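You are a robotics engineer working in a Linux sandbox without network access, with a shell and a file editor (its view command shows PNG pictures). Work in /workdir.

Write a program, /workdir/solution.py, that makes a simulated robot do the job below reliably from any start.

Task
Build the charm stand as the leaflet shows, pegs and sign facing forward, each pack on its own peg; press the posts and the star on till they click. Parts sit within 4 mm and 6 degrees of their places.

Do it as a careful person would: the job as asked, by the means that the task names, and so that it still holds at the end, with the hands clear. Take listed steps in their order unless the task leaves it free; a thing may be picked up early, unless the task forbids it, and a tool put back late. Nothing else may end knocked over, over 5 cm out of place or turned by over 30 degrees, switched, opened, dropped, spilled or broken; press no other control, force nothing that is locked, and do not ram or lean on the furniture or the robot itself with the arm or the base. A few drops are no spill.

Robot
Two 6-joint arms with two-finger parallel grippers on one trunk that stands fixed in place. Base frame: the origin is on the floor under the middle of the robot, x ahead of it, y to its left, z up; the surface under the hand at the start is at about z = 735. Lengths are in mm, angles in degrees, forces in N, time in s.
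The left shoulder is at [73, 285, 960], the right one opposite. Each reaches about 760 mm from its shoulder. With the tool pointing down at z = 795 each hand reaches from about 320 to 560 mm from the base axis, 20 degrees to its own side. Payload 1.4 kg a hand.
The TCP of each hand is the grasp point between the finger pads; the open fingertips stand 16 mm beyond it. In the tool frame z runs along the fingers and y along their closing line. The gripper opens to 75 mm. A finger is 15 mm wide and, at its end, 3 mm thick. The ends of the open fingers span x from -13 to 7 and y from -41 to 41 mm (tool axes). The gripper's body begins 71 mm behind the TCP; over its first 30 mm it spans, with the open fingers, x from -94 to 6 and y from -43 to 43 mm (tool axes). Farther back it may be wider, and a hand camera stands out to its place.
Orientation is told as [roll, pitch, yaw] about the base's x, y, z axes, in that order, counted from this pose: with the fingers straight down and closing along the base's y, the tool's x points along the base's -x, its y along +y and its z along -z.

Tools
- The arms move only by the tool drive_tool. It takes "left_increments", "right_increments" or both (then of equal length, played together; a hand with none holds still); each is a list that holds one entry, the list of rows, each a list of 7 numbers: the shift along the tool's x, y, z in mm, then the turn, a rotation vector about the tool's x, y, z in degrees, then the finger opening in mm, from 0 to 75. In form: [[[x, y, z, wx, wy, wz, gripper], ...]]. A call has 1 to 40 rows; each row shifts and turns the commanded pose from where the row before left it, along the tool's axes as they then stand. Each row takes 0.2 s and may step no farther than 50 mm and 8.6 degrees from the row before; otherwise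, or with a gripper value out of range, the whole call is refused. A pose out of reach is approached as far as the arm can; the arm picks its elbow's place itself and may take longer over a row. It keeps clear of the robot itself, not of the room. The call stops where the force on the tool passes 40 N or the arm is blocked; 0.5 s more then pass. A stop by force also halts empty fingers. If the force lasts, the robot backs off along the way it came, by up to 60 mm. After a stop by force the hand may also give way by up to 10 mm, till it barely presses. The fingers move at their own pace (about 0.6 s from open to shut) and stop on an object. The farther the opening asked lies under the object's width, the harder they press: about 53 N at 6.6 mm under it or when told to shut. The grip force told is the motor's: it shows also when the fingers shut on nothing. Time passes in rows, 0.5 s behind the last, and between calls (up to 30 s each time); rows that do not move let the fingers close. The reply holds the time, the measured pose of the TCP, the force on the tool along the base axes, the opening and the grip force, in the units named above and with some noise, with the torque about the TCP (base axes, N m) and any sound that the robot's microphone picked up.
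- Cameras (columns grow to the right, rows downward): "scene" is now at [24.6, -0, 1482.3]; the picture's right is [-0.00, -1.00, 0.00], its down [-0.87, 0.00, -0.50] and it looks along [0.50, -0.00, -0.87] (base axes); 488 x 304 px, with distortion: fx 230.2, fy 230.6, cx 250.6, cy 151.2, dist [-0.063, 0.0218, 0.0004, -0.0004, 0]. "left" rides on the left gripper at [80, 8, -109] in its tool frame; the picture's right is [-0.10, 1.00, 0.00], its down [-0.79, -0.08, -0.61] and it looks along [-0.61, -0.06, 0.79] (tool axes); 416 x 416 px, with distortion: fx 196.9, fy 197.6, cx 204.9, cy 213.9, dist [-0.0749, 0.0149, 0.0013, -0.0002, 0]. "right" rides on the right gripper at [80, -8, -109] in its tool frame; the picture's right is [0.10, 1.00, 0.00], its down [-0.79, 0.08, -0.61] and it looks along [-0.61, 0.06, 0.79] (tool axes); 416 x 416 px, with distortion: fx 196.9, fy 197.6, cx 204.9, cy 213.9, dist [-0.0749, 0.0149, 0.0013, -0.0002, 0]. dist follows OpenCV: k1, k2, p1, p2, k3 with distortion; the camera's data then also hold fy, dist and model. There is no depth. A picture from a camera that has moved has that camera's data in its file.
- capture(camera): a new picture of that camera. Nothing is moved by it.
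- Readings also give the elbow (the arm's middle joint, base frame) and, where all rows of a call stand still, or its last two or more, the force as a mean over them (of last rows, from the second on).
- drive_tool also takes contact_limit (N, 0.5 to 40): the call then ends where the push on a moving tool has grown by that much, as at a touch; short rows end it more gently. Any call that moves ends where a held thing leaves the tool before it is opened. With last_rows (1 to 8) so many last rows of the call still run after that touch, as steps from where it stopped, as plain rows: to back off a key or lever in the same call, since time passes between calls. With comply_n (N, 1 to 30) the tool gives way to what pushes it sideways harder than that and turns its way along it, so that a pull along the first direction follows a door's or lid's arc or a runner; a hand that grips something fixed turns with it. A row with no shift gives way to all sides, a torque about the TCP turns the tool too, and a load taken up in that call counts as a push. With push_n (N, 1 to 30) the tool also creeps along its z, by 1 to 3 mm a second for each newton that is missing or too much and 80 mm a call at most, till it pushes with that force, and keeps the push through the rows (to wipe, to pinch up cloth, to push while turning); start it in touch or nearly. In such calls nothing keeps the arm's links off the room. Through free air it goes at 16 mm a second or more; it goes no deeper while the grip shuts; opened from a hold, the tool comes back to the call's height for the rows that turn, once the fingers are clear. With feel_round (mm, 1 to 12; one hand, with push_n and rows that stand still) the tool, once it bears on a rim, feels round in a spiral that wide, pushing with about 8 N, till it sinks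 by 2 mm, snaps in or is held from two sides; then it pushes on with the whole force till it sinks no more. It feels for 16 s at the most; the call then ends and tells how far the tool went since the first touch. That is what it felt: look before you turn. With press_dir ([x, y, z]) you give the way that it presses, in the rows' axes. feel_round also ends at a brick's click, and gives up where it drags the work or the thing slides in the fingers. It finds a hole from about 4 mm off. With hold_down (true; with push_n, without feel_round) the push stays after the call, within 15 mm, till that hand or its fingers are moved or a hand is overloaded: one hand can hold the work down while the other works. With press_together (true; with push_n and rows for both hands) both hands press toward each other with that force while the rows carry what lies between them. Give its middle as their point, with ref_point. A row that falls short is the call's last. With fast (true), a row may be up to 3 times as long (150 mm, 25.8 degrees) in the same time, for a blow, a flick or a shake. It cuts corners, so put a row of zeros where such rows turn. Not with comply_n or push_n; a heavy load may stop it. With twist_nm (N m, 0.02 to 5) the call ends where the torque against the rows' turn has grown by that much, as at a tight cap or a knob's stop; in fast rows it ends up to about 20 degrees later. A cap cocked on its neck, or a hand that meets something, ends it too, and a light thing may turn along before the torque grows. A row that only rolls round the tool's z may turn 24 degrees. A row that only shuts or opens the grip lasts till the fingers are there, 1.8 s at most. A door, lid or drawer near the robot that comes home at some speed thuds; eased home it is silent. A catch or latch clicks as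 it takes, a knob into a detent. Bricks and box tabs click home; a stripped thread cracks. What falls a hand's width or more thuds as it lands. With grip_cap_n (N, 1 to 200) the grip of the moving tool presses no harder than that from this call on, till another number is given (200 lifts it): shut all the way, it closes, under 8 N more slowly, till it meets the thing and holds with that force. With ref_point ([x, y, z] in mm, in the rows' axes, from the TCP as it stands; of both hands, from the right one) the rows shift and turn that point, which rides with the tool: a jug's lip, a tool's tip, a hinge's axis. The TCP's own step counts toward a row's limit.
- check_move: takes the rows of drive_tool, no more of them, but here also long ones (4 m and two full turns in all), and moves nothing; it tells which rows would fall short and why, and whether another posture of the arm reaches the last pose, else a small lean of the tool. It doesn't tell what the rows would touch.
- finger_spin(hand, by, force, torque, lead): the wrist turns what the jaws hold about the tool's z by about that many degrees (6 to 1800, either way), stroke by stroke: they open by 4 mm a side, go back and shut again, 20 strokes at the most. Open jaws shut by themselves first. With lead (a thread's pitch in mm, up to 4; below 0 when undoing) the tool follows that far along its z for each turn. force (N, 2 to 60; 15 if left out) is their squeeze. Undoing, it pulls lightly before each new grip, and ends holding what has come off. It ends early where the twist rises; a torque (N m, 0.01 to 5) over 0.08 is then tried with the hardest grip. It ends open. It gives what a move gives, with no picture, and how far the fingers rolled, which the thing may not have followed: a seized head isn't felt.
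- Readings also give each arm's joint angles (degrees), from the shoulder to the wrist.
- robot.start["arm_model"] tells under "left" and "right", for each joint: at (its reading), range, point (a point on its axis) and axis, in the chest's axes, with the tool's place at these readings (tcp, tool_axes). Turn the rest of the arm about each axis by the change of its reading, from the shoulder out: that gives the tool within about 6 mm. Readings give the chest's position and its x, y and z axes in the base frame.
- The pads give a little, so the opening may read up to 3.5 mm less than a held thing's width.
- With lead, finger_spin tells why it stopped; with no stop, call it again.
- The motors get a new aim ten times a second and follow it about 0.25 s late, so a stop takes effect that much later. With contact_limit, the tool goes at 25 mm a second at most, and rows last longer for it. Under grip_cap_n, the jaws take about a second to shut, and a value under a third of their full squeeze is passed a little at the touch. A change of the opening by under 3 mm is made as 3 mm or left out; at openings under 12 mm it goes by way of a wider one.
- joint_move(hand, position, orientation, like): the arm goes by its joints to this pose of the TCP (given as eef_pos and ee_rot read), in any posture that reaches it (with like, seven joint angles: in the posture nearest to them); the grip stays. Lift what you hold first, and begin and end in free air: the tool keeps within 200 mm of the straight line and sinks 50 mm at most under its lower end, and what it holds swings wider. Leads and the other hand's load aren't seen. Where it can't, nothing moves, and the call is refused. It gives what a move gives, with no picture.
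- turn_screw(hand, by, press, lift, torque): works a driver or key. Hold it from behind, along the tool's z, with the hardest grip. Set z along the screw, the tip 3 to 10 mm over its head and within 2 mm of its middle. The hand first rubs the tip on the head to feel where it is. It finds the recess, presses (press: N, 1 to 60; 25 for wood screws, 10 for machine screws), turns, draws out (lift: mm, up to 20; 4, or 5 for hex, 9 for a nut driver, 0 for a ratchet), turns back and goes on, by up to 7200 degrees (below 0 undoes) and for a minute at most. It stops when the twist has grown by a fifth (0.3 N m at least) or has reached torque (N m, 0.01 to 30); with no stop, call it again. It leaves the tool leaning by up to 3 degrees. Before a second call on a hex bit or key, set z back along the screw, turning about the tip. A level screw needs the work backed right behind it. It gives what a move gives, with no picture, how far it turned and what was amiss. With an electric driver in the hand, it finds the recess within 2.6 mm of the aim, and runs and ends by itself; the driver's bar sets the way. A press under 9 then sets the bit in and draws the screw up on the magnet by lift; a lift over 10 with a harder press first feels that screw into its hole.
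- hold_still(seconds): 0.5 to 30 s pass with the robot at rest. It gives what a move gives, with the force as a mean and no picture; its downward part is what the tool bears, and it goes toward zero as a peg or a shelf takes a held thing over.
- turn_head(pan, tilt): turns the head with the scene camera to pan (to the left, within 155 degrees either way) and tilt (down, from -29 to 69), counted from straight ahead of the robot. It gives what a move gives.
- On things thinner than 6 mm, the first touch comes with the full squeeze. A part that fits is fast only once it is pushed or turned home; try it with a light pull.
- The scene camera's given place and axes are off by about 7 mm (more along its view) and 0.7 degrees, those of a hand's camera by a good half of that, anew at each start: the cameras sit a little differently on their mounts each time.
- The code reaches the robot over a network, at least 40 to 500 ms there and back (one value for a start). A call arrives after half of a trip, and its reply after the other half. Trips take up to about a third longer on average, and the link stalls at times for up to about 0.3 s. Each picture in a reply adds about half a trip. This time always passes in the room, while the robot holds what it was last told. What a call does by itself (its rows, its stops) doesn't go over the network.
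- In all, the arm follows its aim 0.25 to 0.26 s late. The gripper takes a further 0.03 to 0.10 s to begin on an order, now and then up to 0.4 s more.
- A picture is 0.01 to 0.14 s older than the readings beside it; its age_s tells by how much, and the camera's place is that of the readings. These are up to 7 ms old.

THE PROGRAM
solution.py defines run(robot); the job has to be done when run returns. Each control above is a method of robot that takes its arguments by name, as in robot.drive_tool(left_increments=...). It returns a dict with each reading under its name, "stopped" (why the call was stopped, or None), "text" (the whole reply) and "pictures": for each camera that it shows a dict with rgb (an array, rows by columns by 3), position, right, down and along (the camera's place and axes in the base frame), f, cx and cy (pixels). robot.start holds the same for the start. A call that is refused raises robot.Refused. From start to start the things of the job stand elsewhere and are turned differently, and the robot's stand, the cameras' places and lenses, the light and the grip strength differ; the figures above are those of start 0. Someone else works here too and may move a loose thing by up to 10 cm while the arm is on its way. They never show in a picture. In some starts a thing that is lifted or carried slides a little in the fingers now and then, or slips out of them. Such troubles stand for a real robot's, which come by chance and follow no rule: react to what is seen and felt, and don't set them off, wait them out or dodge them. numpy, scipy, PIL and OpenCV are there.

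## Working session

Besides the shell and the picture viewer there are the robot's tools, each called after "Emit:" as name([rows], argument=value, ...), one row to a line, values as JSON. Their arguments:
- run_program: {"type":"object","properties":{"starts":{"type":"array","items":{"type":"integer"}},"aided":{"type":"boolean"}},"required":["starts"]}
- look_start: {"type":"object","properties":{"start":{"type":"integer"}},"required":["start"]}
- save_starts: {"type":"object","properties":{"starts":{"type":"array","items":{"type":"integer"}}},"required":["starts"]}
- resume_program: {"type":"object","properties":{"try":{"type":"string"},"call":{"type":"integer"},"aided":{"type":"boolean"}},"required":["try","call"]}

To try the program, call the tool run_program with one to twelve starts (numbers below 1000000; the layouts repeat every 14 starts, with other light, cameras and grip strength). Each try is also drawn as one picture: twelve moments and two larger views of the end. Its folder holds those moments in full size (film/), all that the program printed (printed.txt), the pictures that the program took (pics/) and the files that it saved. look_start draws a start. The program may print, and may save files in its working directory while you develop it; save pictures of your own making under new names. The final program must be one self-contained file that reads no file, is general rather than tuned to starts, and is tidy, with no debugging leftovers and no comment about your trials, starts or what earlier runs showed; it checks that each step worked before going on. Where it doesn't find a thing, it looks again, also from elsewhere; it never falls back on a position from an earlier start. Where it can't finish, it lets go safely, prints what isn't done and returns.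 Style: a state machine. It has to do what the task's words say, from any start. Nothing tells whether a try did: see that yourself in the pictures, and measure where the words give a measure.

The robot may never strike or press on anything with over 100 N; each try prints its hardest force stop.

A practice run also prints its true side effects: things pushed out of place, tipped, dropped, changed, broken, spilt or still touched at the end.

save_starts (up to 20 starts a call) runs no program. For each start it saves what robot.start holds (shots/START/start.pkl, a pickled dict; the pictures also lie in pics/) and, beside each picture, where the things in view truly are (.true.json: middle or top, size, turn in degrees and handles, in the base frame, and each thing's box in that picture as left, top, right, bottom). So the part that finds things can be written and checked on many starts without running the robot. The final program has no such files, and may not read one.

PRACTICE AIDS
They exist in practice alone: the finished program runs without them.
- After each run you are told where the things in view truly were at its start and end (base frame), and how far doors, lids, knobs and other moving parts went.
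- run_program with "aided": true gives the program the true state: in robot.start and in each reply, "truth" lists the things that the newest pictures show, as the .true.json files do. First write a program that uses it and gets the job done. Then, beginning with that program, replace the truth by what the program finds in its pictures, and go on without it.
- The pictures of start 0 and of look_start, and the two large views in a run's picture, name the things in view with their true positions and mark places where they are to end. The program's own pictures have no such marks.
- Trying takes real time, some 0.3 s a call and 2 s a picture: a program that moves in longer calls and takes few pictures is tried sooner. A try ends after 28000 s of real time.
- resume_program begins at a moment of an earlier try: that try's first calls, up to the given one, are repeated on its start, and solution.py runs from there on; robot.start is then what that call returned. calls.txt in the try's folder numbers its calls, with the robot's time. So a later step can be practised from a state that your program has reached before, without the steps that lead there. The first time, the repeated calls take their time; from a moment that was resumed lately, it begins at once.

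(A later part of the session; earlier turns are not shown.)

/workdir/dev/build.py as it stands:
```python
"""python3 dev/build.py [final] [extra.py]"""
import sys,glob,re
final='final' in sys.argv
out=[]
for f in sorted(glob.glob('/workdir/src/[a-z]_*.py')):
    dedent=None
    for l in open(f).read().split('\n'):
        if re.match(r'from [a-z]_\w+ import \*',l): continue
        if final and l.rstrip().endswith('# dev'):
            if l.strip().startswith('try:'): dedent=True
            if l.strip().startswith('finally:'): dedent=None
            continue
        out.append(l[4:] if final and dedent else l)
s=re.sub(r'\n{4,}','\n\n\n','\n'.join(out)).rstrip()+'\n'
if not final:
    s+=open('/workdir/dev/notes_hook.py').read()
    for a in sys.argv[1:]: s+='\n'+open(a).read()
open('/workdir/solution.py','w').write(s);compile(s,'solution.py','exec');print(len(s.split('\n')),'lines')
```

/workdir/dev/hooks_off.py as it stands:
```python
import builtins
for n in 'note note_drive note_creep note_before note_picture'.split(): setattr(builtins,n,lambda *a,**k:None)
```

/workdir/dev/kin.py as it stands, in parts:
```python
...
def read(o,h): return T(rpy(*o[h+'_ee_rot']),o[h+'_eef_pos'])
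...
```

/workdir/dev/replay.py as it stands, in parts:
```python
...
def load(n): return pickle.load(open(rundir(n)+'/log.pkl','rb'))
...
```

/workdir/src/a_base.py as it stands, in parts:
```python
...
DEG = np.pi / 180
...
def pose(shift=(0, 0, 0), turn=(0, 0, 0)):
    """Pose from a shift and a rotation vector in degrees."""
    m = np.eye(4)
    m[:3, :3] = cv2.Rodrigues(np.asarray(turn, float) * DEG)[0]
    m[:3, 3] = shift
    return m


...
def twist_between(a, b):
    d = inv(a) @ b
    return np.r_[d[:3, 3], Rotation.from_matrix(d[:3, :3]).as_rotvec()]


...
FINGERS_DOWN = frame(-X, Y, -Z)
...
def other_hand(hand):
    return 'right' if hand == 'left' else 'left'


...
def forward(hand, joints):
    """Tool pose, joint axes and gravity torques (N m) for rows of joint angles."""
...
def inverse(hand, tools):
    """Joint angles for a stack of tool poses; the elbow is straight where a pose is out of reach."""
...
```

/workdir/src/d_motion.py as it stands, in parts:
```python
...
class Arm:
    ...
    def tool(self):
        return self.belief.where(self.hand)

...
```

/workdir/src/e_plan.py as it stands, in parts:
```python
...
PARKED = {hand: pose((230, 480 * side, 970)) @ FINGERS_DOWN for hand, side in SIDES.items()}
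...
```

```bash
cd /workdir && sed -n '52,53p' runs/013_start5/calls.txt | cut -c1-400; cat > tmp/x2.py <<'EOF'
def run(robot):
    out=[];rng=np.random.default_rng(1)
    key=round(float(robot.start['pictures']['scene']['f']),2)
    import os
    k=int(os.getcwd().rstrip('/').split('start')[-1]) if 'start' in os.getcwd() else int(key*100)%6
    h,p,pitch,yaw,way=[('right',(512,62,890),29,0,-Z),('right',(446,-213,890),30,90,-Z),('left',(464,-62,890),29,-90,-Z),('right',(460,-102,985),22,0,-Z),
               ('left',(585,303,860),37,-30,-Z),('right',(409,-97,880),37,0,X)][k%6]
    T0=pose(p,yaw*Z)@pose(turn=-pitch*Y)@FINGERS_DOWN
    def jm(h,T):
        r=Rotation.from_matrix(T[:3,:3]@FINGERS_DOWN[:3,:3].T).as_euler('xyz',degrees=True)
        return robot.joint_move(hand=h,position=[float(v) for v in T[:3,3]],orientation=[float(v) for v in r])
    cur=[T0]
    def go(tag,Ts,still=1):
        rows=[]
        for T in Ts:
            rows.append([*map(float,twist_between(cur[0],T)/np.repeat([1,DEG],3)),75.]);cur[0]=T
        r=robot.drive_tool(**{h+'_increments':[rows+[[0,0,0,0,0,0,75.]]*still]})
        out.append((tag,h,cur[0],{k:v for k,v in r.items() if k.startswith(h) or k=='time'}))
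    o=other_hand(h);jm(o,PARKED[o]);jm(h,pose(40*Z)@T0)
    b=np.array([.15,.35,.35,.6,.55,.5])
    geo=[.35,.25,.17,.11,.07,.035,.015]
    def ramp(T,D,fr): return [pose(-way*D*(1-c))@T for c in np.cumsum(fr)]
    def jd(T,amps,sg):
        q=inverse(h,T)[0];return [forward(h,q+sg*b*a).tool[0] for a in amps]
    sg=np.sign(inverse(h,pose(way)@T0)[0]-inverse(h,T0)[0])
    def pre(T,D,fr):
        q=inverse(h,T)[0];d=q-inverse(h,pose(-way*D)@T)[0];d=sg*np.maximum(abs(d),3*b)
        return [forward(h,q-d*(1-c)).tool[0] for c in np.cumsum(fr)]
    P={'3row':(lambda T:ramp(T,10,[0,0,.25,.5,.25]),[.5,.5]),
       '5row':(lambda T:ramp(T,10,[0,0]+[.2]*5),[1/3]*3),
       'geo':(lambda T:ramp(T,10,[0,0]+geo),geo),
       'slow':(lambda T:ramp(T,8,[0,0]+[.1]*10),[1/8]*8),
       'pre5':(lambda T:pre(T,10,[0,0]+[.2]*5),[1/3]*3),
       'pregeo':(lambda T:pre(T,10,[0,0]+geo),geo),
       'dith':(lambda T:jd(T,[3,-2.6,2.3,-2,1.75,-1.5,1.3,-1.1,.9,-.7,0],sg),None),
       'dith2':(lambda T:jd(T,[2.4,2.4,-1.8,-1.8,1.4,1.4,-1.1,-1.1,.8,.8,-.6,-.6,0],sg),None)}
    for name,(f,fr) in P.items():
        cur[0]=T0;jm(h,T0)
        for i in range(9):
            T=pose(T0[:3,3]+rng.uniform(-1.5,1.5,3),rng.uniform(-.4,.4,3))@pose(-T0[:3,3])@T0
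            go((name,0),f(T))
            for s in (1,2):
                T=pose(4*way)@T
                go((name,s),ramp(T,4,fr) if fr else f(T)[4:])
    cur[0]=T0;jm(h,T0);go(('round',0),[pose(5*Z)@T0,T0])
    for j in range(5): go(('round',1),[cur[0]@pose((0,.04*(i+1),0),(0,0,.04*(i+1))) for i in range(39)])
    _pickle.dump(out,open('x.pkl','wb'))
EOF
python3 dev/build.py tmp/x2.py
```

```text
52 111.1 s drive_tool
53 112.5 s drive_tool
2115 lines
```

Emit:
run_program(starts=[0,1,2,3,4,5])

```text
start 0: the program crashed; ended at 2 s after 2 calls; force stops 0; side effects: none; picture: runs/014_start0/film.png
truly, at the start (base frame, mm): peg rail middle [325.0, 214.0, 742.0], turned -68.0 degrees; red bear pack middle [459.0, -271.0, 768.0], turned -91.0 degrees; yellow bear pack middle [305.0, -247.0, 768.0], turned -98.0 degrees; blue bear pack middle [512.0, -401.0, 768.0], turned -89.0 degrees; peg rail middle [497.0, 219.0, 742.0], turned -83.0 degrees; pink heart pack middle [346.0, -306.0, 768.0], turned -122.0 degrees; purple heart pack middle [409.0, -320.0, 768.0], turned -82.0 degrees; green heart pack middle [283.0, -402.0, 768.0], turned -86.0 degrees; header sign middle [626.0, 154.0, 757.0], turned -98.0 degrees; square post middle [616.0, -239.0, 782.0], turned -112.0 degrees; square post middle [550.0, -289.0, 782.0], turned -54.0 degrees; square post middle [683.0, -296.0, 782.0], turned -125.0 degrees; square post middle [593.0, -505.0, 782.0], turned -97.0 degrees; star topper middle [552.0, -218.0, 754.0], turned -63.0 degrees; stand foot middle [433.0, -100.0, 751.0], turned -90.0 degrees
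truly, at the end (base frame, mm): peg rail middle [325.0, 214.0, 742.0], turned -68.0 degrees; red bear pack middle [459.0, -271.0, 768.0], turned -91.0 degrees; yellow bear pack middle [305.0, -247.0, 768.0], turned -98.0 degrees; blue bear pack middle [512.0, -401.0, 768.0], turned -89.0 degrees; peg rail middle [497.0, 219.0, 742.0], turned -83.0 degrees; pink heart pack middle [346.0, -306.0, 768.0], turned -122.0 degrees; purple heart pack middle [409.0, -320.0, 768.0], turned -82.0 degrees; green heart pack middle [283.0, -402.0, 768.0], turned -86.0 degrees; header sign middle [626.0, 154.0, 757.0], turned -98.0 degrees; square post middle [616.0, -239.0, 782.0], turned -112.0 degrees; square post middle [550.0, -289.0, 782.0], turned -54.0 degrees; square post middle [683.0, -296.0, 782.0], turned -125.0 degrees; square post middle [593.0, -505.0, 782.0], turned -97.0 degrees; star topper middle [552.0, -218.0, 754.0], turned -63.0 degrees; stand foot middle [433.0, -100.0, 751.0], turned -90.0 degrees
Traceback (most recent call last):
  File "solution.py", line 2086, in run
    o=other_hand(h);jm(o,PARKED[o]);jm(h,pose(40*Z)@T0)
                                    ~~^^^^^^^^^^^^^^^^^
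  File "solution.py", line 2078, in jm
    return robot.joint_move(hand=h,position=[float(v) for v in T[:3,3]],orientation=[float(v) for v in r])
           ~~~~~~~~~~~~~~~~^^^^^^^^^^^^^^^^^^^^^^^^^^^^^^^^^^^^^^^^^^^^^^^^^^^^^^^^^^^^^^^^^^^^^^^^^^^^^^^
Refused: it found no way there; nothing moved

start 1: the program ran to its end; ended at 537 s after 233 calls; force stops 0; side effects: none; picture: runs/014_start1/film.png
truly, at the start (base frame, mm): peg rail middle [298.0, 200.0, 742.0], turned -69.0 degrees; red bear pack middle [477.0, -322.0, 768.0], turned -108.0 degrees; yellow bear pack middle [279.0, -225.0, 768.0], turned -86.0 degrees; blue bear pack middle [564.0, -437.0, 768.0], turned -73.0 degrees; peg rail middle [518.0, 190.0, 742.0], turned -90.0 degrees; pink heart pack middle [302.0, -309.0, 768.0], turned -85.0 degrees; purple heart pack middle [418.0, -377.0, 768.0], turned -85.0 degrees; green heart pack middle [385.0, -507.0, 768.0], turned -103.0 degrees; header sign middle [585.0, 72.0, 757.0], turned -88.0 degrees; square post middle [579.0, -284.0, 782.0], turned -107.0 degrees; square post middle [514.0, -253.0, 782.0], turned -82.0 degrees; square post middle [611.0, -435.0, 782.0], turned -105.0 degrees; square post middle [598.0, -385.0, 782.0], turned -72.0 degrees; star topper middle [589.0, -233.0, 754.0], turned -76.0 degrees; stand foot middle [433.0, -100.0, 751.0], turned -90.0 degrees
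truly, at the end (base frame, mm): peg rail middle [298.0, 200.0, 742.0], turned -69.0 degrees; red bear pack middle [477.0, -322.0, 768.0], turned -108.0 degrees; yellow bear pack middle [279.0, -225.0, 768.0], turned -86.0 degrees; blue bear pack middle [564.0, -437.0, 768.0], turned -73.0 degrees; peg rail middle [518.0, 190.0, 742.0], turned -90.0 degrees; pink heart pack middle [302.0, -309.0, 768.0], turned -85.0 degrees; purple heart pack middle [418.0, -377.0, 768.0], turned -85.0 degrees; green heart pack middle [385.0, -507.0, 768.0], turned -103.0 degrees; header sign middle [585.0, 72.0, 757.0], turned -88.0 degrees; square post middle [579.0, -284.0, 782.0], turned -107.0 degrees; square post middle [514.0, -253.0, 782.0], turned -82.0 degrees; square post middle [611.0, -435.0, 782.0], turned -105.0 degrees; square post middle [598.0, -385.0, 782.0], turned -72.0 degrees; star topper middle [589.0, -233.0, 754.0], turned -76.0 degrees; stand foot middle [433.0, -100.0, 751.0], turned -90.0 degrees; leaflet middle [751.0, -78.0, 868.0], turned -81.0 degrees

start 2: the program ran to its end; ended at 564 s after 233 calls; force stops 0; side effects: none; picture: runs/014_start2/film.png
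truly, at the start (base frame, mm): peg rail middle [352.0, 306.0, 742.0], turned -106.0 degrees; red bear pack middle [496.0, -172.0, 768.0], turned -92.0 degrees; yellow bear pack middle [319.0, -210.0, 768.0], turned -96.0 degrees; blue bear pack middle [578.0, -352.0, 768.0], turned -125.0 degrees; peg rail middle [498.0, 295.0, 742.0], turned -93.0 degrees; pink heart pack middle [460.0, -192.0, 768.0], turned -92.0 degrees; purple heart pack middle [353.0, -316.0, 768.0], turned -103.0 degrees; green heart pack middle [500.0, -246.0, 768.0], turned -87.0 degrees; header sign middle [577.0, 267.0, 757.0], turned -84.0 degrees; square post middle [509.0, -109.0, 782.0], turned -90.0 degrees; square post middle [440.0, -308.0, 782.0], turned -86.0 degrees; square post middle [551.0, -278.0, 782.0], turned -84.0 degrees; square post middle [618.0, -271.0, 782.0], turned -80.0 degrees; star topper middle [547.0, -156.0, 754.0], turned -115.0 degrees; stand foot middle [433.0, 0.0, 751.0], turned -90.0 degrees
truly, at the end (base frame, mm): peg rail middle [352.0, 306.0, 742.0], turned -106.0 degrees; red bear pack middle [496.0, -172.0, 768.0], turned -92.0 degrees; yellow bear pack middle [319.0, -210.0, 768.0], turned -96.0 degrees; blue bear pack middle [578.0, -352.0, 768.0], turned -125.0 degrees; peg rail middle [498.0, 295.0, 742.0], turned -93.0 degrees; pink heart pack middle [460.0, -192.0, 768.0], turned -92.0 degrees; purple heart pack middle [353.0, -316.0, 768.0], turned -103.0 degrees; green heart pack middle [500.0, -246.0, 768.0], turned -87.0 degrees; header sign middle [577.0, 267.0, 757.0], turned -84.0 degrees; square post middle [509.0, -109.0, 782.0], turned -90.0 degrees; square post middle [440.0, -308.0, 782.0], turned -86.0 degrees; square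 post middle [551.0, -278.0, 782.0], turned -84.0 degrees; square post middle [618.0, -271.0, 782.0], turned -80.0 degrees; star topper middle [547.0, -156.0, 754.0], turned -115.0 degrees; stand foot middle [433.0, 0.0, 751.0], turned -90.0 degrees; leaflet middle [738.0, -1.0, 868.0], turned -86.0 degrees

start 3: the program ran to its end; ended at 536 s after 233 calls; force stops 0; side effects: none; picture: runs/014_start3/film.png
truly, at the start (base frame, mm): peg rail middle [300.0, 262.0, 742.0], turned -103.0 degrees; red bear pack middle [605.0, -186.0, 768.0], turned -84.0 degrees; yellow bear pack middle [308.0, -211.0, 768.0], turned -82.0 degrees; blue bear pack middle [535.0, -348.0, 768.0], turned -79.0 degrees; peg rail middle [449.0, 282.0, 742.0], turned -98.0 degrees; pink heart pack middle [337.0, -290.0, 768.0], turned -118.0 degrees; purple heart pack middle [445.0, -304.0, 768.0], turned -89.0 degrees; green heart pack middle [396.0, -332.0, 768.0], turned -86.0 degrees; header sign middle [605.0, 211.0, 757.0], turned -84.0 degrees; square post middle [534.0, -197.0, 782.0], turned -93.0 degrees; square post middle [576.0, -275.0, 782.0], turned -101.0 degrees; square post middle [578.0, -330.0, 782.0], turned -108.0 degrees; square post middle [572.0, -404.0, 782.0], turned -92.0 degrees; star topper middle [595.0, -5.0, 754.0], turned -66.0 degrees; stand foot middle [433.0, 0.0, 751.0], turned -90.0 degrees
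truly, at the end (base frame, mm): peg rail middle [300.0, 262.0, 742.0], turned -103.0 degrees; red bear pack middle [605.0, -186.0, 768.0], turned -84.0 degrees; yellow bear pack middle [308.0, -211.0, 768.0], turned -82.0 degrees; blue bear pack middle [535.0, -348.0, 768.0], turned -79.0 degrees; peg rail middle [449.0, 282.0, 742.0], turned -98.0 degrees; pink heart pack middle [337.0, -290.0, 768.0], turned -118.0 degrees; purple heart pack middle [445.0, -304.0, 768.0], turned -89.0 degrees; green heart pack middle [396.0, -332.0, 768.0], turned -86.0 degrees; header sign middle [605.0, 211.0, 757.0], turned -84.0 degrees; square post middle [534.0, -197.0, 782.0], turned -93.0 degrees; square post middle [576.0, -275.0, 782.0], turned -101.0 degrees; square post middle [578.0, -330.0, 782.0], turned -108.0 degrees; square post middle [572.0, -404.0, 782.0], turned -92.0 degrees; star topper middle [595.0, -5.0, 754.0], turned -66.0 degrees; stand foot middle [433.0, 0.0, 751.0], turned -90.0 degrees; leaflet middle [775.0, -28.0, 868.0], turned -80.0 degrees

start 4: the program ran to its end; ended at 546 s after 233 calls; force stops 0; side effects: none; picture: runs/014_start4/film.png
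truly, at the start (base frame, mm): peg rail middle [397.0, 342.0, 742.0], turned -96.0 degrees; red bear pack middle [582.0, -201.0, 768.0], turned -92.0 degrees; yellow bear pack middle [474.0, -176.0, 768.0], turned -93.0 degrees; blue bear pack middle [544.0, -383.0, 768.0], turned -87.0 degrees; peg rail middle [507.0, 328.0, 742.0], turned -96.0 degrees; pink heart pack middle [282.0, -240.0, 768.0], turned -105.0 degrees; purple heart pack middle [384.0, -199.0, 768.0], turned -71.0 degrees; green heart pack middle [335.0, -311.0, 768.0], turned -52.0 degrees; header sign middle [595.0, 239.0, 757.0], turned -93.0 degrees; square post middle [607.0, -154.0, 782.0], turned -90.0 degrees; square post middle [540.0, -191.0, 782.0], turned -84.0 degrees; square post middle [438.0, -298.0, 782.0], turned -125.0 degrees; square post middle [563.0, -288.0, 782.0], turned -98.0 degrees; star topper middle [580.0, -4.0, 754.0], turned -115.0 degrees; paint middle [268.0, -799.0, 762.0], turned -90.0 degrees
truly, at the end (base frame, mm): peg rail middle [397.0, 342.0, 742.0], turned -96.0 degrees; red bear pack middle [582.0, -201.0, 768.0], turned -92.0 degrees; yellow bear pack middle [474.0, -176.0, 768.0], turned -93.0 degrees; blue bear pack middle [544.0, -383.0, 768.0], turned -87.0 degrees; peg rail middle [507.0, 328.0, 742.0], turned -96.0 degrees; pink heart pack middle [282.0, -240.0, 768.0], turned -105.0 degrees; purple heart pack middle [384.0, -199.0, 768.0], turned -71.0 degrees; green heart pack middle [335.0, -311.0, 768.0], turned -52.0 degrees; header sign middle [595.0, 239.0, 757.0], turned -93.0 degrees; square post middle [607.0, -154.0, 782.0], turned -90.0 degrees; square post middle [540.0, -191.0, 782.0], turned -84.0 degrees; square post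 middle [438.0, -298.0, 782.0], turned -125.0 degrees; square post middle [563.0, -288.0, 782.0], turned -98.0 degrees; star topper middle [580.0, -4.0, 754.0], turned -115.0 degrees; stand foot middle [433.0, 0.0, 751.0], turned -90.0 degrees; leaflet middle [763.0, -23.0, 868.0], turned -97.0 degrees

start 5: the program ran to its end; ended at 517 s after 233 calls; force stops 0; side effects: none; picture: runs/014_start5/film.png
truly, at the start (base frame, mm): peg rail middle [366.0, 259.0, 742.0], turned -119.0 degrees; red bear pack middle [488.0, -265.0, 768.0], turned -110.0 degrees; yellow bear pack middle [336.0, -195.0, 768.0], turned -75.0 degrees; blue bear pack middle [570.0, -293.0, 768.0], turned -118.0 degrees; peg rail middle [546.0, 230.0, 742.0], turned -93.0 degrees; pink heart pack middle [374.0, -336.0, 768.0], turned -129.0 degrees; purple heart pack middle [530.0, -379.0, 768.0], turned -86.0 degrees; green heart pack middle [443.0, -392.0, 768.0], turned -84.0 degrees; header sign middle [644.0, 207.0, 757.0], turned -93.0 degrees; square post middle [710.0, -192.0, 782.0], turned -102.0 degrees; square post middle [621.0, -282.0, 782.0], turned -52.0 degrees; square post middle [731.0, -277.0, 782.0], turned -99.0 degrees; square post middle [577.0, -401.0, 782.0], turned -63.0 degrees; star topper middle [583.0, -190.0, 754.0], turned -108.0 degrees; stand foot middle [483.0, -50.0, 751.0], turned -90.0 degrees; paint middle [318.0, -849.0, 762.0], turned -90.0 degrees
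truly, at the end (base frame, mm): peg rail middle [366.0, 259.0, 742.0], turned -119.0 degrees; red bear pack middle [488.0, -265.0, 768.0], turned -110.0 degrees; yellow bear pack middle [336.0, -195.0, 768.0], turned -75.0 degrees; blue bear pack middle [570.0, -293.0, 768.0], turned -118.0 degrees; peg rail middle [546.0, 230.0, 742.0], turned -93.0 degrees; pink heart pack middle [374.0, -336.0, 768.0], turned -129.0 degrees; purple heart pack middle [530.0, -379.0, 768.0], turned -86.0 degrees; green heart pack middle [443.0, -392.0, 768.0], turned -84.0 degrees; header sign middle [644.0, 207.0, 757.0], turned -93.0 degrees; square post middle [710.0, -192.0, 782.0], turned -102.0 degrees; square post middle [621.0, -282.0, 782.0], turned -52.0 degrees; square post middle [731.0, -277.0, 782.0], turned -99.0 degrees; square post middle [577.0, -401.0, 782.0], turned -63.0 degrees; star topper middle [583.0, -190.0, 754.0], turned -108.0 degrees; stand foot middle [483.0, -50.0, 751.0], turned -90.0 degrees; leaflet middle [802.0, 64.0, 868.0], turned -88.0 degrees
```

```bash
cd /workdir; cat > tmp/j4.py <<'EOF'
import sys;sys.path.insert(0,'/workdir/dev')
from replay import *
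import kin
np.set_printoptions(precision=1,suppress=True,linewidth=200,floatmode='fixed')
for d in sorted(glob.glob('runs/%03d_*'%int(sys.argv[1]))):
    out=pickle.load(open(d+'/x.pkl','rb'));print(d,out[0][1],out[0][2][:3,3])
    E={}
    for tag,h,T,r in out:
        M=kin.read(r,h);E.setdefault(tag,[]).append(np.r_[M[:3,3]-T[:3,3],Rotation.from_matrix(M[:3,:3]@T[:3,:3].T).as_rotvec()/DEG])
    for n in dict.fromkeys(t[0] for t in E):
        if n=='round': print('  round',np.array(E[n,0]+E[n,1])[[0,-1]].ravel());continue
        e=[np.array(E[n,s])[1:] for s in range(3) if (n,s) in E]
        print('  %-7s mean'%n,e[0].mean(0)[:3],'sd',e[0].std(0)[:3],'rot%.2f'%np.linalg.norm(e[0].std(0)[3:]),*[' step mean %s sd %s'%((x-e[0]).mean(0)[:3],(x-e[0]).std(0)[:3]) for x in e[1:]])
EOF
python3 tmp/j4.py 14
```

```text
Traceback (most recent call last):
  File "/workdir/tmp/j4.py", line 6, in <module>
    out=pickle.load(open(d+'/x.pkl','rb'));print(d,out[0][1],out[0][2][:3,3])
                    ~~~~^^^^^^^^^^^^^^^^^
FileNotFoundError: [Errno 2] No such file or directory: 'runs/014_start0/x.pkl'
```

```bash
cd /workdir; sed -i "s#for d in sorted(glob.glob('runs/%03d_\*'%int(sys.argv\[1\]))):#for d in sorted(x[:-6] for x in glob.glob('runs/%03d_*/x.pkl'%int(sys.argv[1]))):#" tmp/j4.py; python3 tmp/j4.py 14
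```

```text
runs/014_start1 right [ 446.0 -211.6  888.9]
  3row    mean [-0.7 -1.4  1.4] sd [0.4 0.4 0.6] rot0.33  step mean [-0.0  0.2  0.5] sd [0.5 0.4 0.5]  step mean [0.5 0.2 0.9] sd [0.3 0.5 0.5]
  5row    mean [-1.0 -1.2  0.0] sd [0.3 0.9 0.7] rot0.34  step mean [0.4 0.2 0.3] sd [0.4 0.3 0.8]  step mean [ 0.4 -0.0  0.4] sd [0.5 0.4 0.7]
  geo     mean [-0.5  0.9  1.0] sd [0.3 0.6 0.7] rot0.34  step mean [0.1 0.1 0.7] sd [0.4 0.6 0.6]  step mean [-0.2  0.1  0.5] sd [0.6 0.5 1.0]
  slow    mean [-0.6  0.1  3.5] sd [0.4 0.7 1.3] rot0.31  step mean [ 0.1 -0.1  1.0] sd [0.2 0.6 0.5]  step mean [ 0.1 -0.2  1.4] sd [0.5 0.9 0.7]
  pre5    mean [-0.6 -0.2 -0.6] sd [0.6 0.7 1.4] rot0.36  step mean [ 0.4 -0.1  0.7] sd [0.6 0.2 0.5]  step mean [ 0.5 -0.0  0.4] sd [0.8 0.5 0.7]
  pregeo  mean [-0.7  1.7  1.2] sd [0.7 0.9 0.4] rot0.41  step mean [0.2 0.1 0.5] sd [0.6 0.3 0.6]  step mean [0.2 0.1 0.5] sd [0.7 0.4 0.4]
  dith    mean [-0.3 -0.1 -1.0] sd [0.2 0.8 0.7] rot0.31  step mean [-0.3 -0.1  0.5] sd [0.7 0.5 1.0]  step mean [-0.1 -0.1  0.9] sd [0.8 0.6 1.1]
  dith2   mean [0.3 0.4 0.7] sd [0.4 0.5 0.6] rot0.39  step mean [-0.1  0.2 -0.2] sd [0.8 0.4 0.5]  step mean [0.2 0.2 0.1] sd [0.6 0.7 0.8]
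  round [ 0.2  0.1  1.2 -0.0 -0.0 -0.1  8.6 -0.3  0.8  0.0 -0.5  0.5]
runs/014_start2 left [464.0 -60.6 888.9]
  3row    mean [-1.5  1.8 -0.7] sd [0.7 0.5 2.2] rot0.39  step mean [ 0.1  0.2 -0.1] sd [0.5 0.3 0.8]  step mean [ 0.2  0.2 -0.2] sd [0.5 0.4 0.6]
  5row    mean [-1.0  1.8 -2.3] sd [0.6 0.6 1.1] rot0.35  step mean [ 0.2 -0.1  0.3] sd [0.8 0.5 1.4]  step mean [-0.1 -0.1 -0.4] sd [0.6 0.5 1.2]
  geo     mean [-1.4  0.6 -2.1] sd [0.4 0.6 1.4] rot0.39  step mean [ 0.3 -0.1  1.0] sd [0.6 0.5 1.0]  step mean [ 0.3 -0.3  0.7] sd [0.4 0.4 0.9]
  slow    mean [-1.1  0.5  2.1] sd [0.5 0.9 2.1] rot0.42  step mean [ 0.1 -0.0  0.8] sd [0.4 0.3 1.2]  step mean [ 0.2 -0.5  1.2] sd [0.5 0.6 1.1]
  pre5    mean [-1.5 -0.1 -2.6] sd [0.6 0.7 1.8] rot0.33  step mean [-0.1 -0.1 -0.0] sd [0.4 0.5 0.5]  step mean [ 0.2 -0.5  0.7] sd [0.5 0.3 0.6]
  pregeo  mean [-1.2  1.0 -2.5] sd [0.6 0.7 1.0] rot0.35  step mean [-0.2  0.1 -0.1] sd [0.6 0.4 1.3]  step mean [-0.1 -0.2  0.2] sd [0.7 0.4 1.5]
  dith    mean [-0.2  1.1 -1.3] sd [1.4 1.1 2.0] rot0.49  step mean [ 0.9 -0.9  1.8] sd [1.8 1.8 3.1]  step mean [ 0.4 -0.2  0.7] sd [1.1 1.2 2.2]
  dith2   mean [-1.6  0.0 -1.3] sd [0.9 1.2 1.6] rot0.42  step mean [ 0.5 -0.5  1.2] sd [0.8 0.8 0.9]  step mean [ 0.1 -0.5  1.2] sd [2.0 1.5 3.1]
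  round [ 1.2 -0.7  3.4 -0.3 -0.4  0.1 -9.0  1.6 -3.2  0.4  0.8  0.5]
runs/014_start3 right [ 460.0 -100.6  983.9]
  3row    mean [-1.6 -0.2 -1.5] sd [0.6 0.6 1.0] rot0.31  step mean [ 0.0  0.2 -0.6] sd [0.2 0.2 0.8]  step mean [ 0.3 -0.1 -0.6] sd [0.4 0.6 0.9]
  5row    mean [-1.4  0.1 -1.2] sd [0.3 0.5 1.1] rot0.29  step mean [-0.0 -0.2 -0.5] sd [0.4 0.4 0.8]  step mean [-0.1 -0.1 -0.5] sd [0.4 0.5 1.0]
  geo     mean [-2.6 -0.7 -0.8] sd [0.3 0.4 1.2] rot0.32  step mean [-0.0  0.3 -0.2] sd [0.5 0.2 1.1]  step mean [-0.1  0.2 -0.4] sd [0.6 0.4 1.3]
  slow    mean [-2.5 -0.6 -1.5] sd [0.4 0.3 0.8] rot0.23  step mean [-0.2 -0.1 -1.0] sd [0.4 0.3 0.9]  step mean [ 0.0 -0.0 -1.4] sd [0.3 0.2 0.9]
  pre5    mean [-2.1 -0.1 -1.1] sd [0.7 0.4 0.4] rot0.34  step mean [-0.2  0.1  0.3] sd [0.9 0.5 0.8]  step mean [0.0 0.3 0.6] sd [0.6 0.6 0.8]
  pregeo  mean [-2.1  0.4 -3.0] sd [0.6 0.9 0.3] rot0.40  step mean [-0.1 -0.1  0.2] sd [0.4 0.3 0.5]  step mean [-0.1 -0.1 -0.1] sd [0.3 0.6 0.5]
  dith    mean [ 1.1  0.3 -1.0] sd [0.5 0.6 0.8] rot0.30  step mean [-0.4 -0.2  0.6] sd [1.3 0.5 1.6]  step mean [-0.1 -0.2  0.9] sd [0.7 0.6 1.2]
  dith2   mean [-1.2  1.1 -0.5] sd [0.8 0.8 1.0] rot0.42  step mean [ 0.1 -0.1  0.2] sd [1.0 0.5 1.2]  step mean [-0.6 -0.3 -0.9] sd [0.9 0.5 1.3]
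  round [-0.5  0.2  1.0  0.0 -0.1  0.0  0.3 -8.2 -0.5 -0.5  0.2  0.5]
runs/014_start4 left [585.0 304.4 858.9]
  3row    mean [-0.8  0.2  1.7] sd [0.3 0.8 0.3] rot0.32  step mean [0.1 0.0 0.6] sd [0.4 0.3 0.5]  step mean [ 0.1 -0.0  0.5] sd [0.5 0.2 0.4]
  5row    mean [-1.1  0.2  0.9] sd [0.6 1.0 0.8] rot0.33  step mean [ 0.3 -0.2  0.4] sd [0.5 0.4 0.8]  step mean [ 0.7 -0.1  0.3] sd [0.4 0.6 0.6]
  geo     mean [-1.5  0.2  1.9] sd [0.4 0.4 0.7] rot0.34  step mean [ 0.3 -0.0  0.1] sd [0.3 0.4 0.7]  step mean [0.2 0.1 0.5] sd [0.5 0.4 1.0]
  slow    mean [-3.0  1.4  2.1] sd [0.8 0.4 1.1] rot0.29  step mean [-0.3 -0.1  0.6] sd [0.6 0.3 1.2]  step mean [-0.2 -0.2  0.9] sd [0.5 0.4 1.3]
  pre5    mean [-1.2 -1.3  1.2] sd [0.5 0.8 1.1] rot0.32  step mean [0.5 0.0 0.4] sd [0.5 0.3 0.8]  step mean [0.6 0.2 0.3] sd [0.9 0.5 1.0]
  pregeo  mean [-1.8  1.1  2.2] sd [0.4 0.9 0.5] rot0.37  step mean [-0.2  0.2  0.0] sd [0.3 0.4 0.6]  step mean [-0.2  0.2 -0.1] sd [0.4 0.4 1.0]
  dith    mean [ 0.4 -0.4 -0.4] sd [0.4 0.7 1.1] rot0.35  step mean [-0.6  0.0  0.8] sd [1.0 0.8 1.1]  step mean [-1.3 -0.2  0.4] sd [1.2 0.5 1.3]
  dith2   mean [-0.7  0.1 -1.0] sd [1.1 1.0 1.3] rot0.35  step mean [0.7 0.2 1.2] sd [1.2 0.8 1.8]  step mean [0.4 0.1 0.6] sd [1.2 0.6 1.3]
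  round [-0.3 -0.1 -1.2 -0.1 -0.0 -0.1 -6.6 -7.7 -3.6 -0.5  0.7  0.2]
runs/014_start5 right [409.0 -95.6 878.9]
  3row    mean [-0.9  0.4  0.8] sd [1.0 1.2 0.6] rot0.38  step mean [0.2 0.0 0.1] sd [0.6 0.6 0.4]  step mean [ 0.5 -0.1  0.3] sd [0.4 0.5 0.4]
  5row    mean [0.2 0.1 1.1] sd [0.8 1.1 0.5] rot0.35  step mean [ 0.5 -0.2  0.5] sd [0.3 0.4 0.4]  step mean [ 0.8 -0.1  0.6] sd [0.3 0.7 0.3]
  geo     mean [-1.4 -0.6  0.2] sd [0.9 0.9 0.5] rot0.32  step mean [ 0.3  0.4 -0.0] sd [0.8 0.7 0.5]  step mean [0.7 0.4 0.3] sd [0.8 0.5 0.4]
  slow    mean [-1.8  0.0 -1.6] sd [1.4 0.9 0.9] rot0.39  step mean [-0.1 -0.3 -0.2] sd [0.3 0.5 0.2]  step mean [ 0.4 -0.2  0.2] sd [0.7 0.5 0.6]
  pre5    mean [1.2 1.0 2.5] sd [0.3 0.3 0.4] rot0.15  step mean [-0.2 -0.1 -0.1] sd [0.3 0.3 0.3]  step mean [-0.1 -0.1 -0.1] sd [0.2 0.2 0.2]
  pregeo  mean [0.2 0.2 0.2] sd [0.6 0.4 0.6] rot0.19  step mean [-0.6 -0.2 -0.4] sd [0.5 0.5 0.8]  step mean [-0.6 -0.2 -0.3] sd [0.3 0.5 0.7]
  dith    mean [-1.1  0.1 -0.7] sd [0.9 0.5 0.5] rot0.17  step mean [ 0.0 -0.4 -0.2] sd [1.3 0.6 1.0]  step mean [ 0.0 -0.8 -0.1] sd [0.8 0.5 0.6]
  dith2   mean [-0.1  1.1  0.0] sd [0.6 0.6 0.8] rot0.23  step mean [0.4 0.2 0.3] sd [0.6 0.7 0.7]  step mean [0.3 0.0 0.2] sd [0.8 0.4 1.0]
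  round [-1.3 -0.9 -0.3 -0.4  0.4  0.5 -0.4 -7.5 -0.7 -0.4  0.1  0.4]
```

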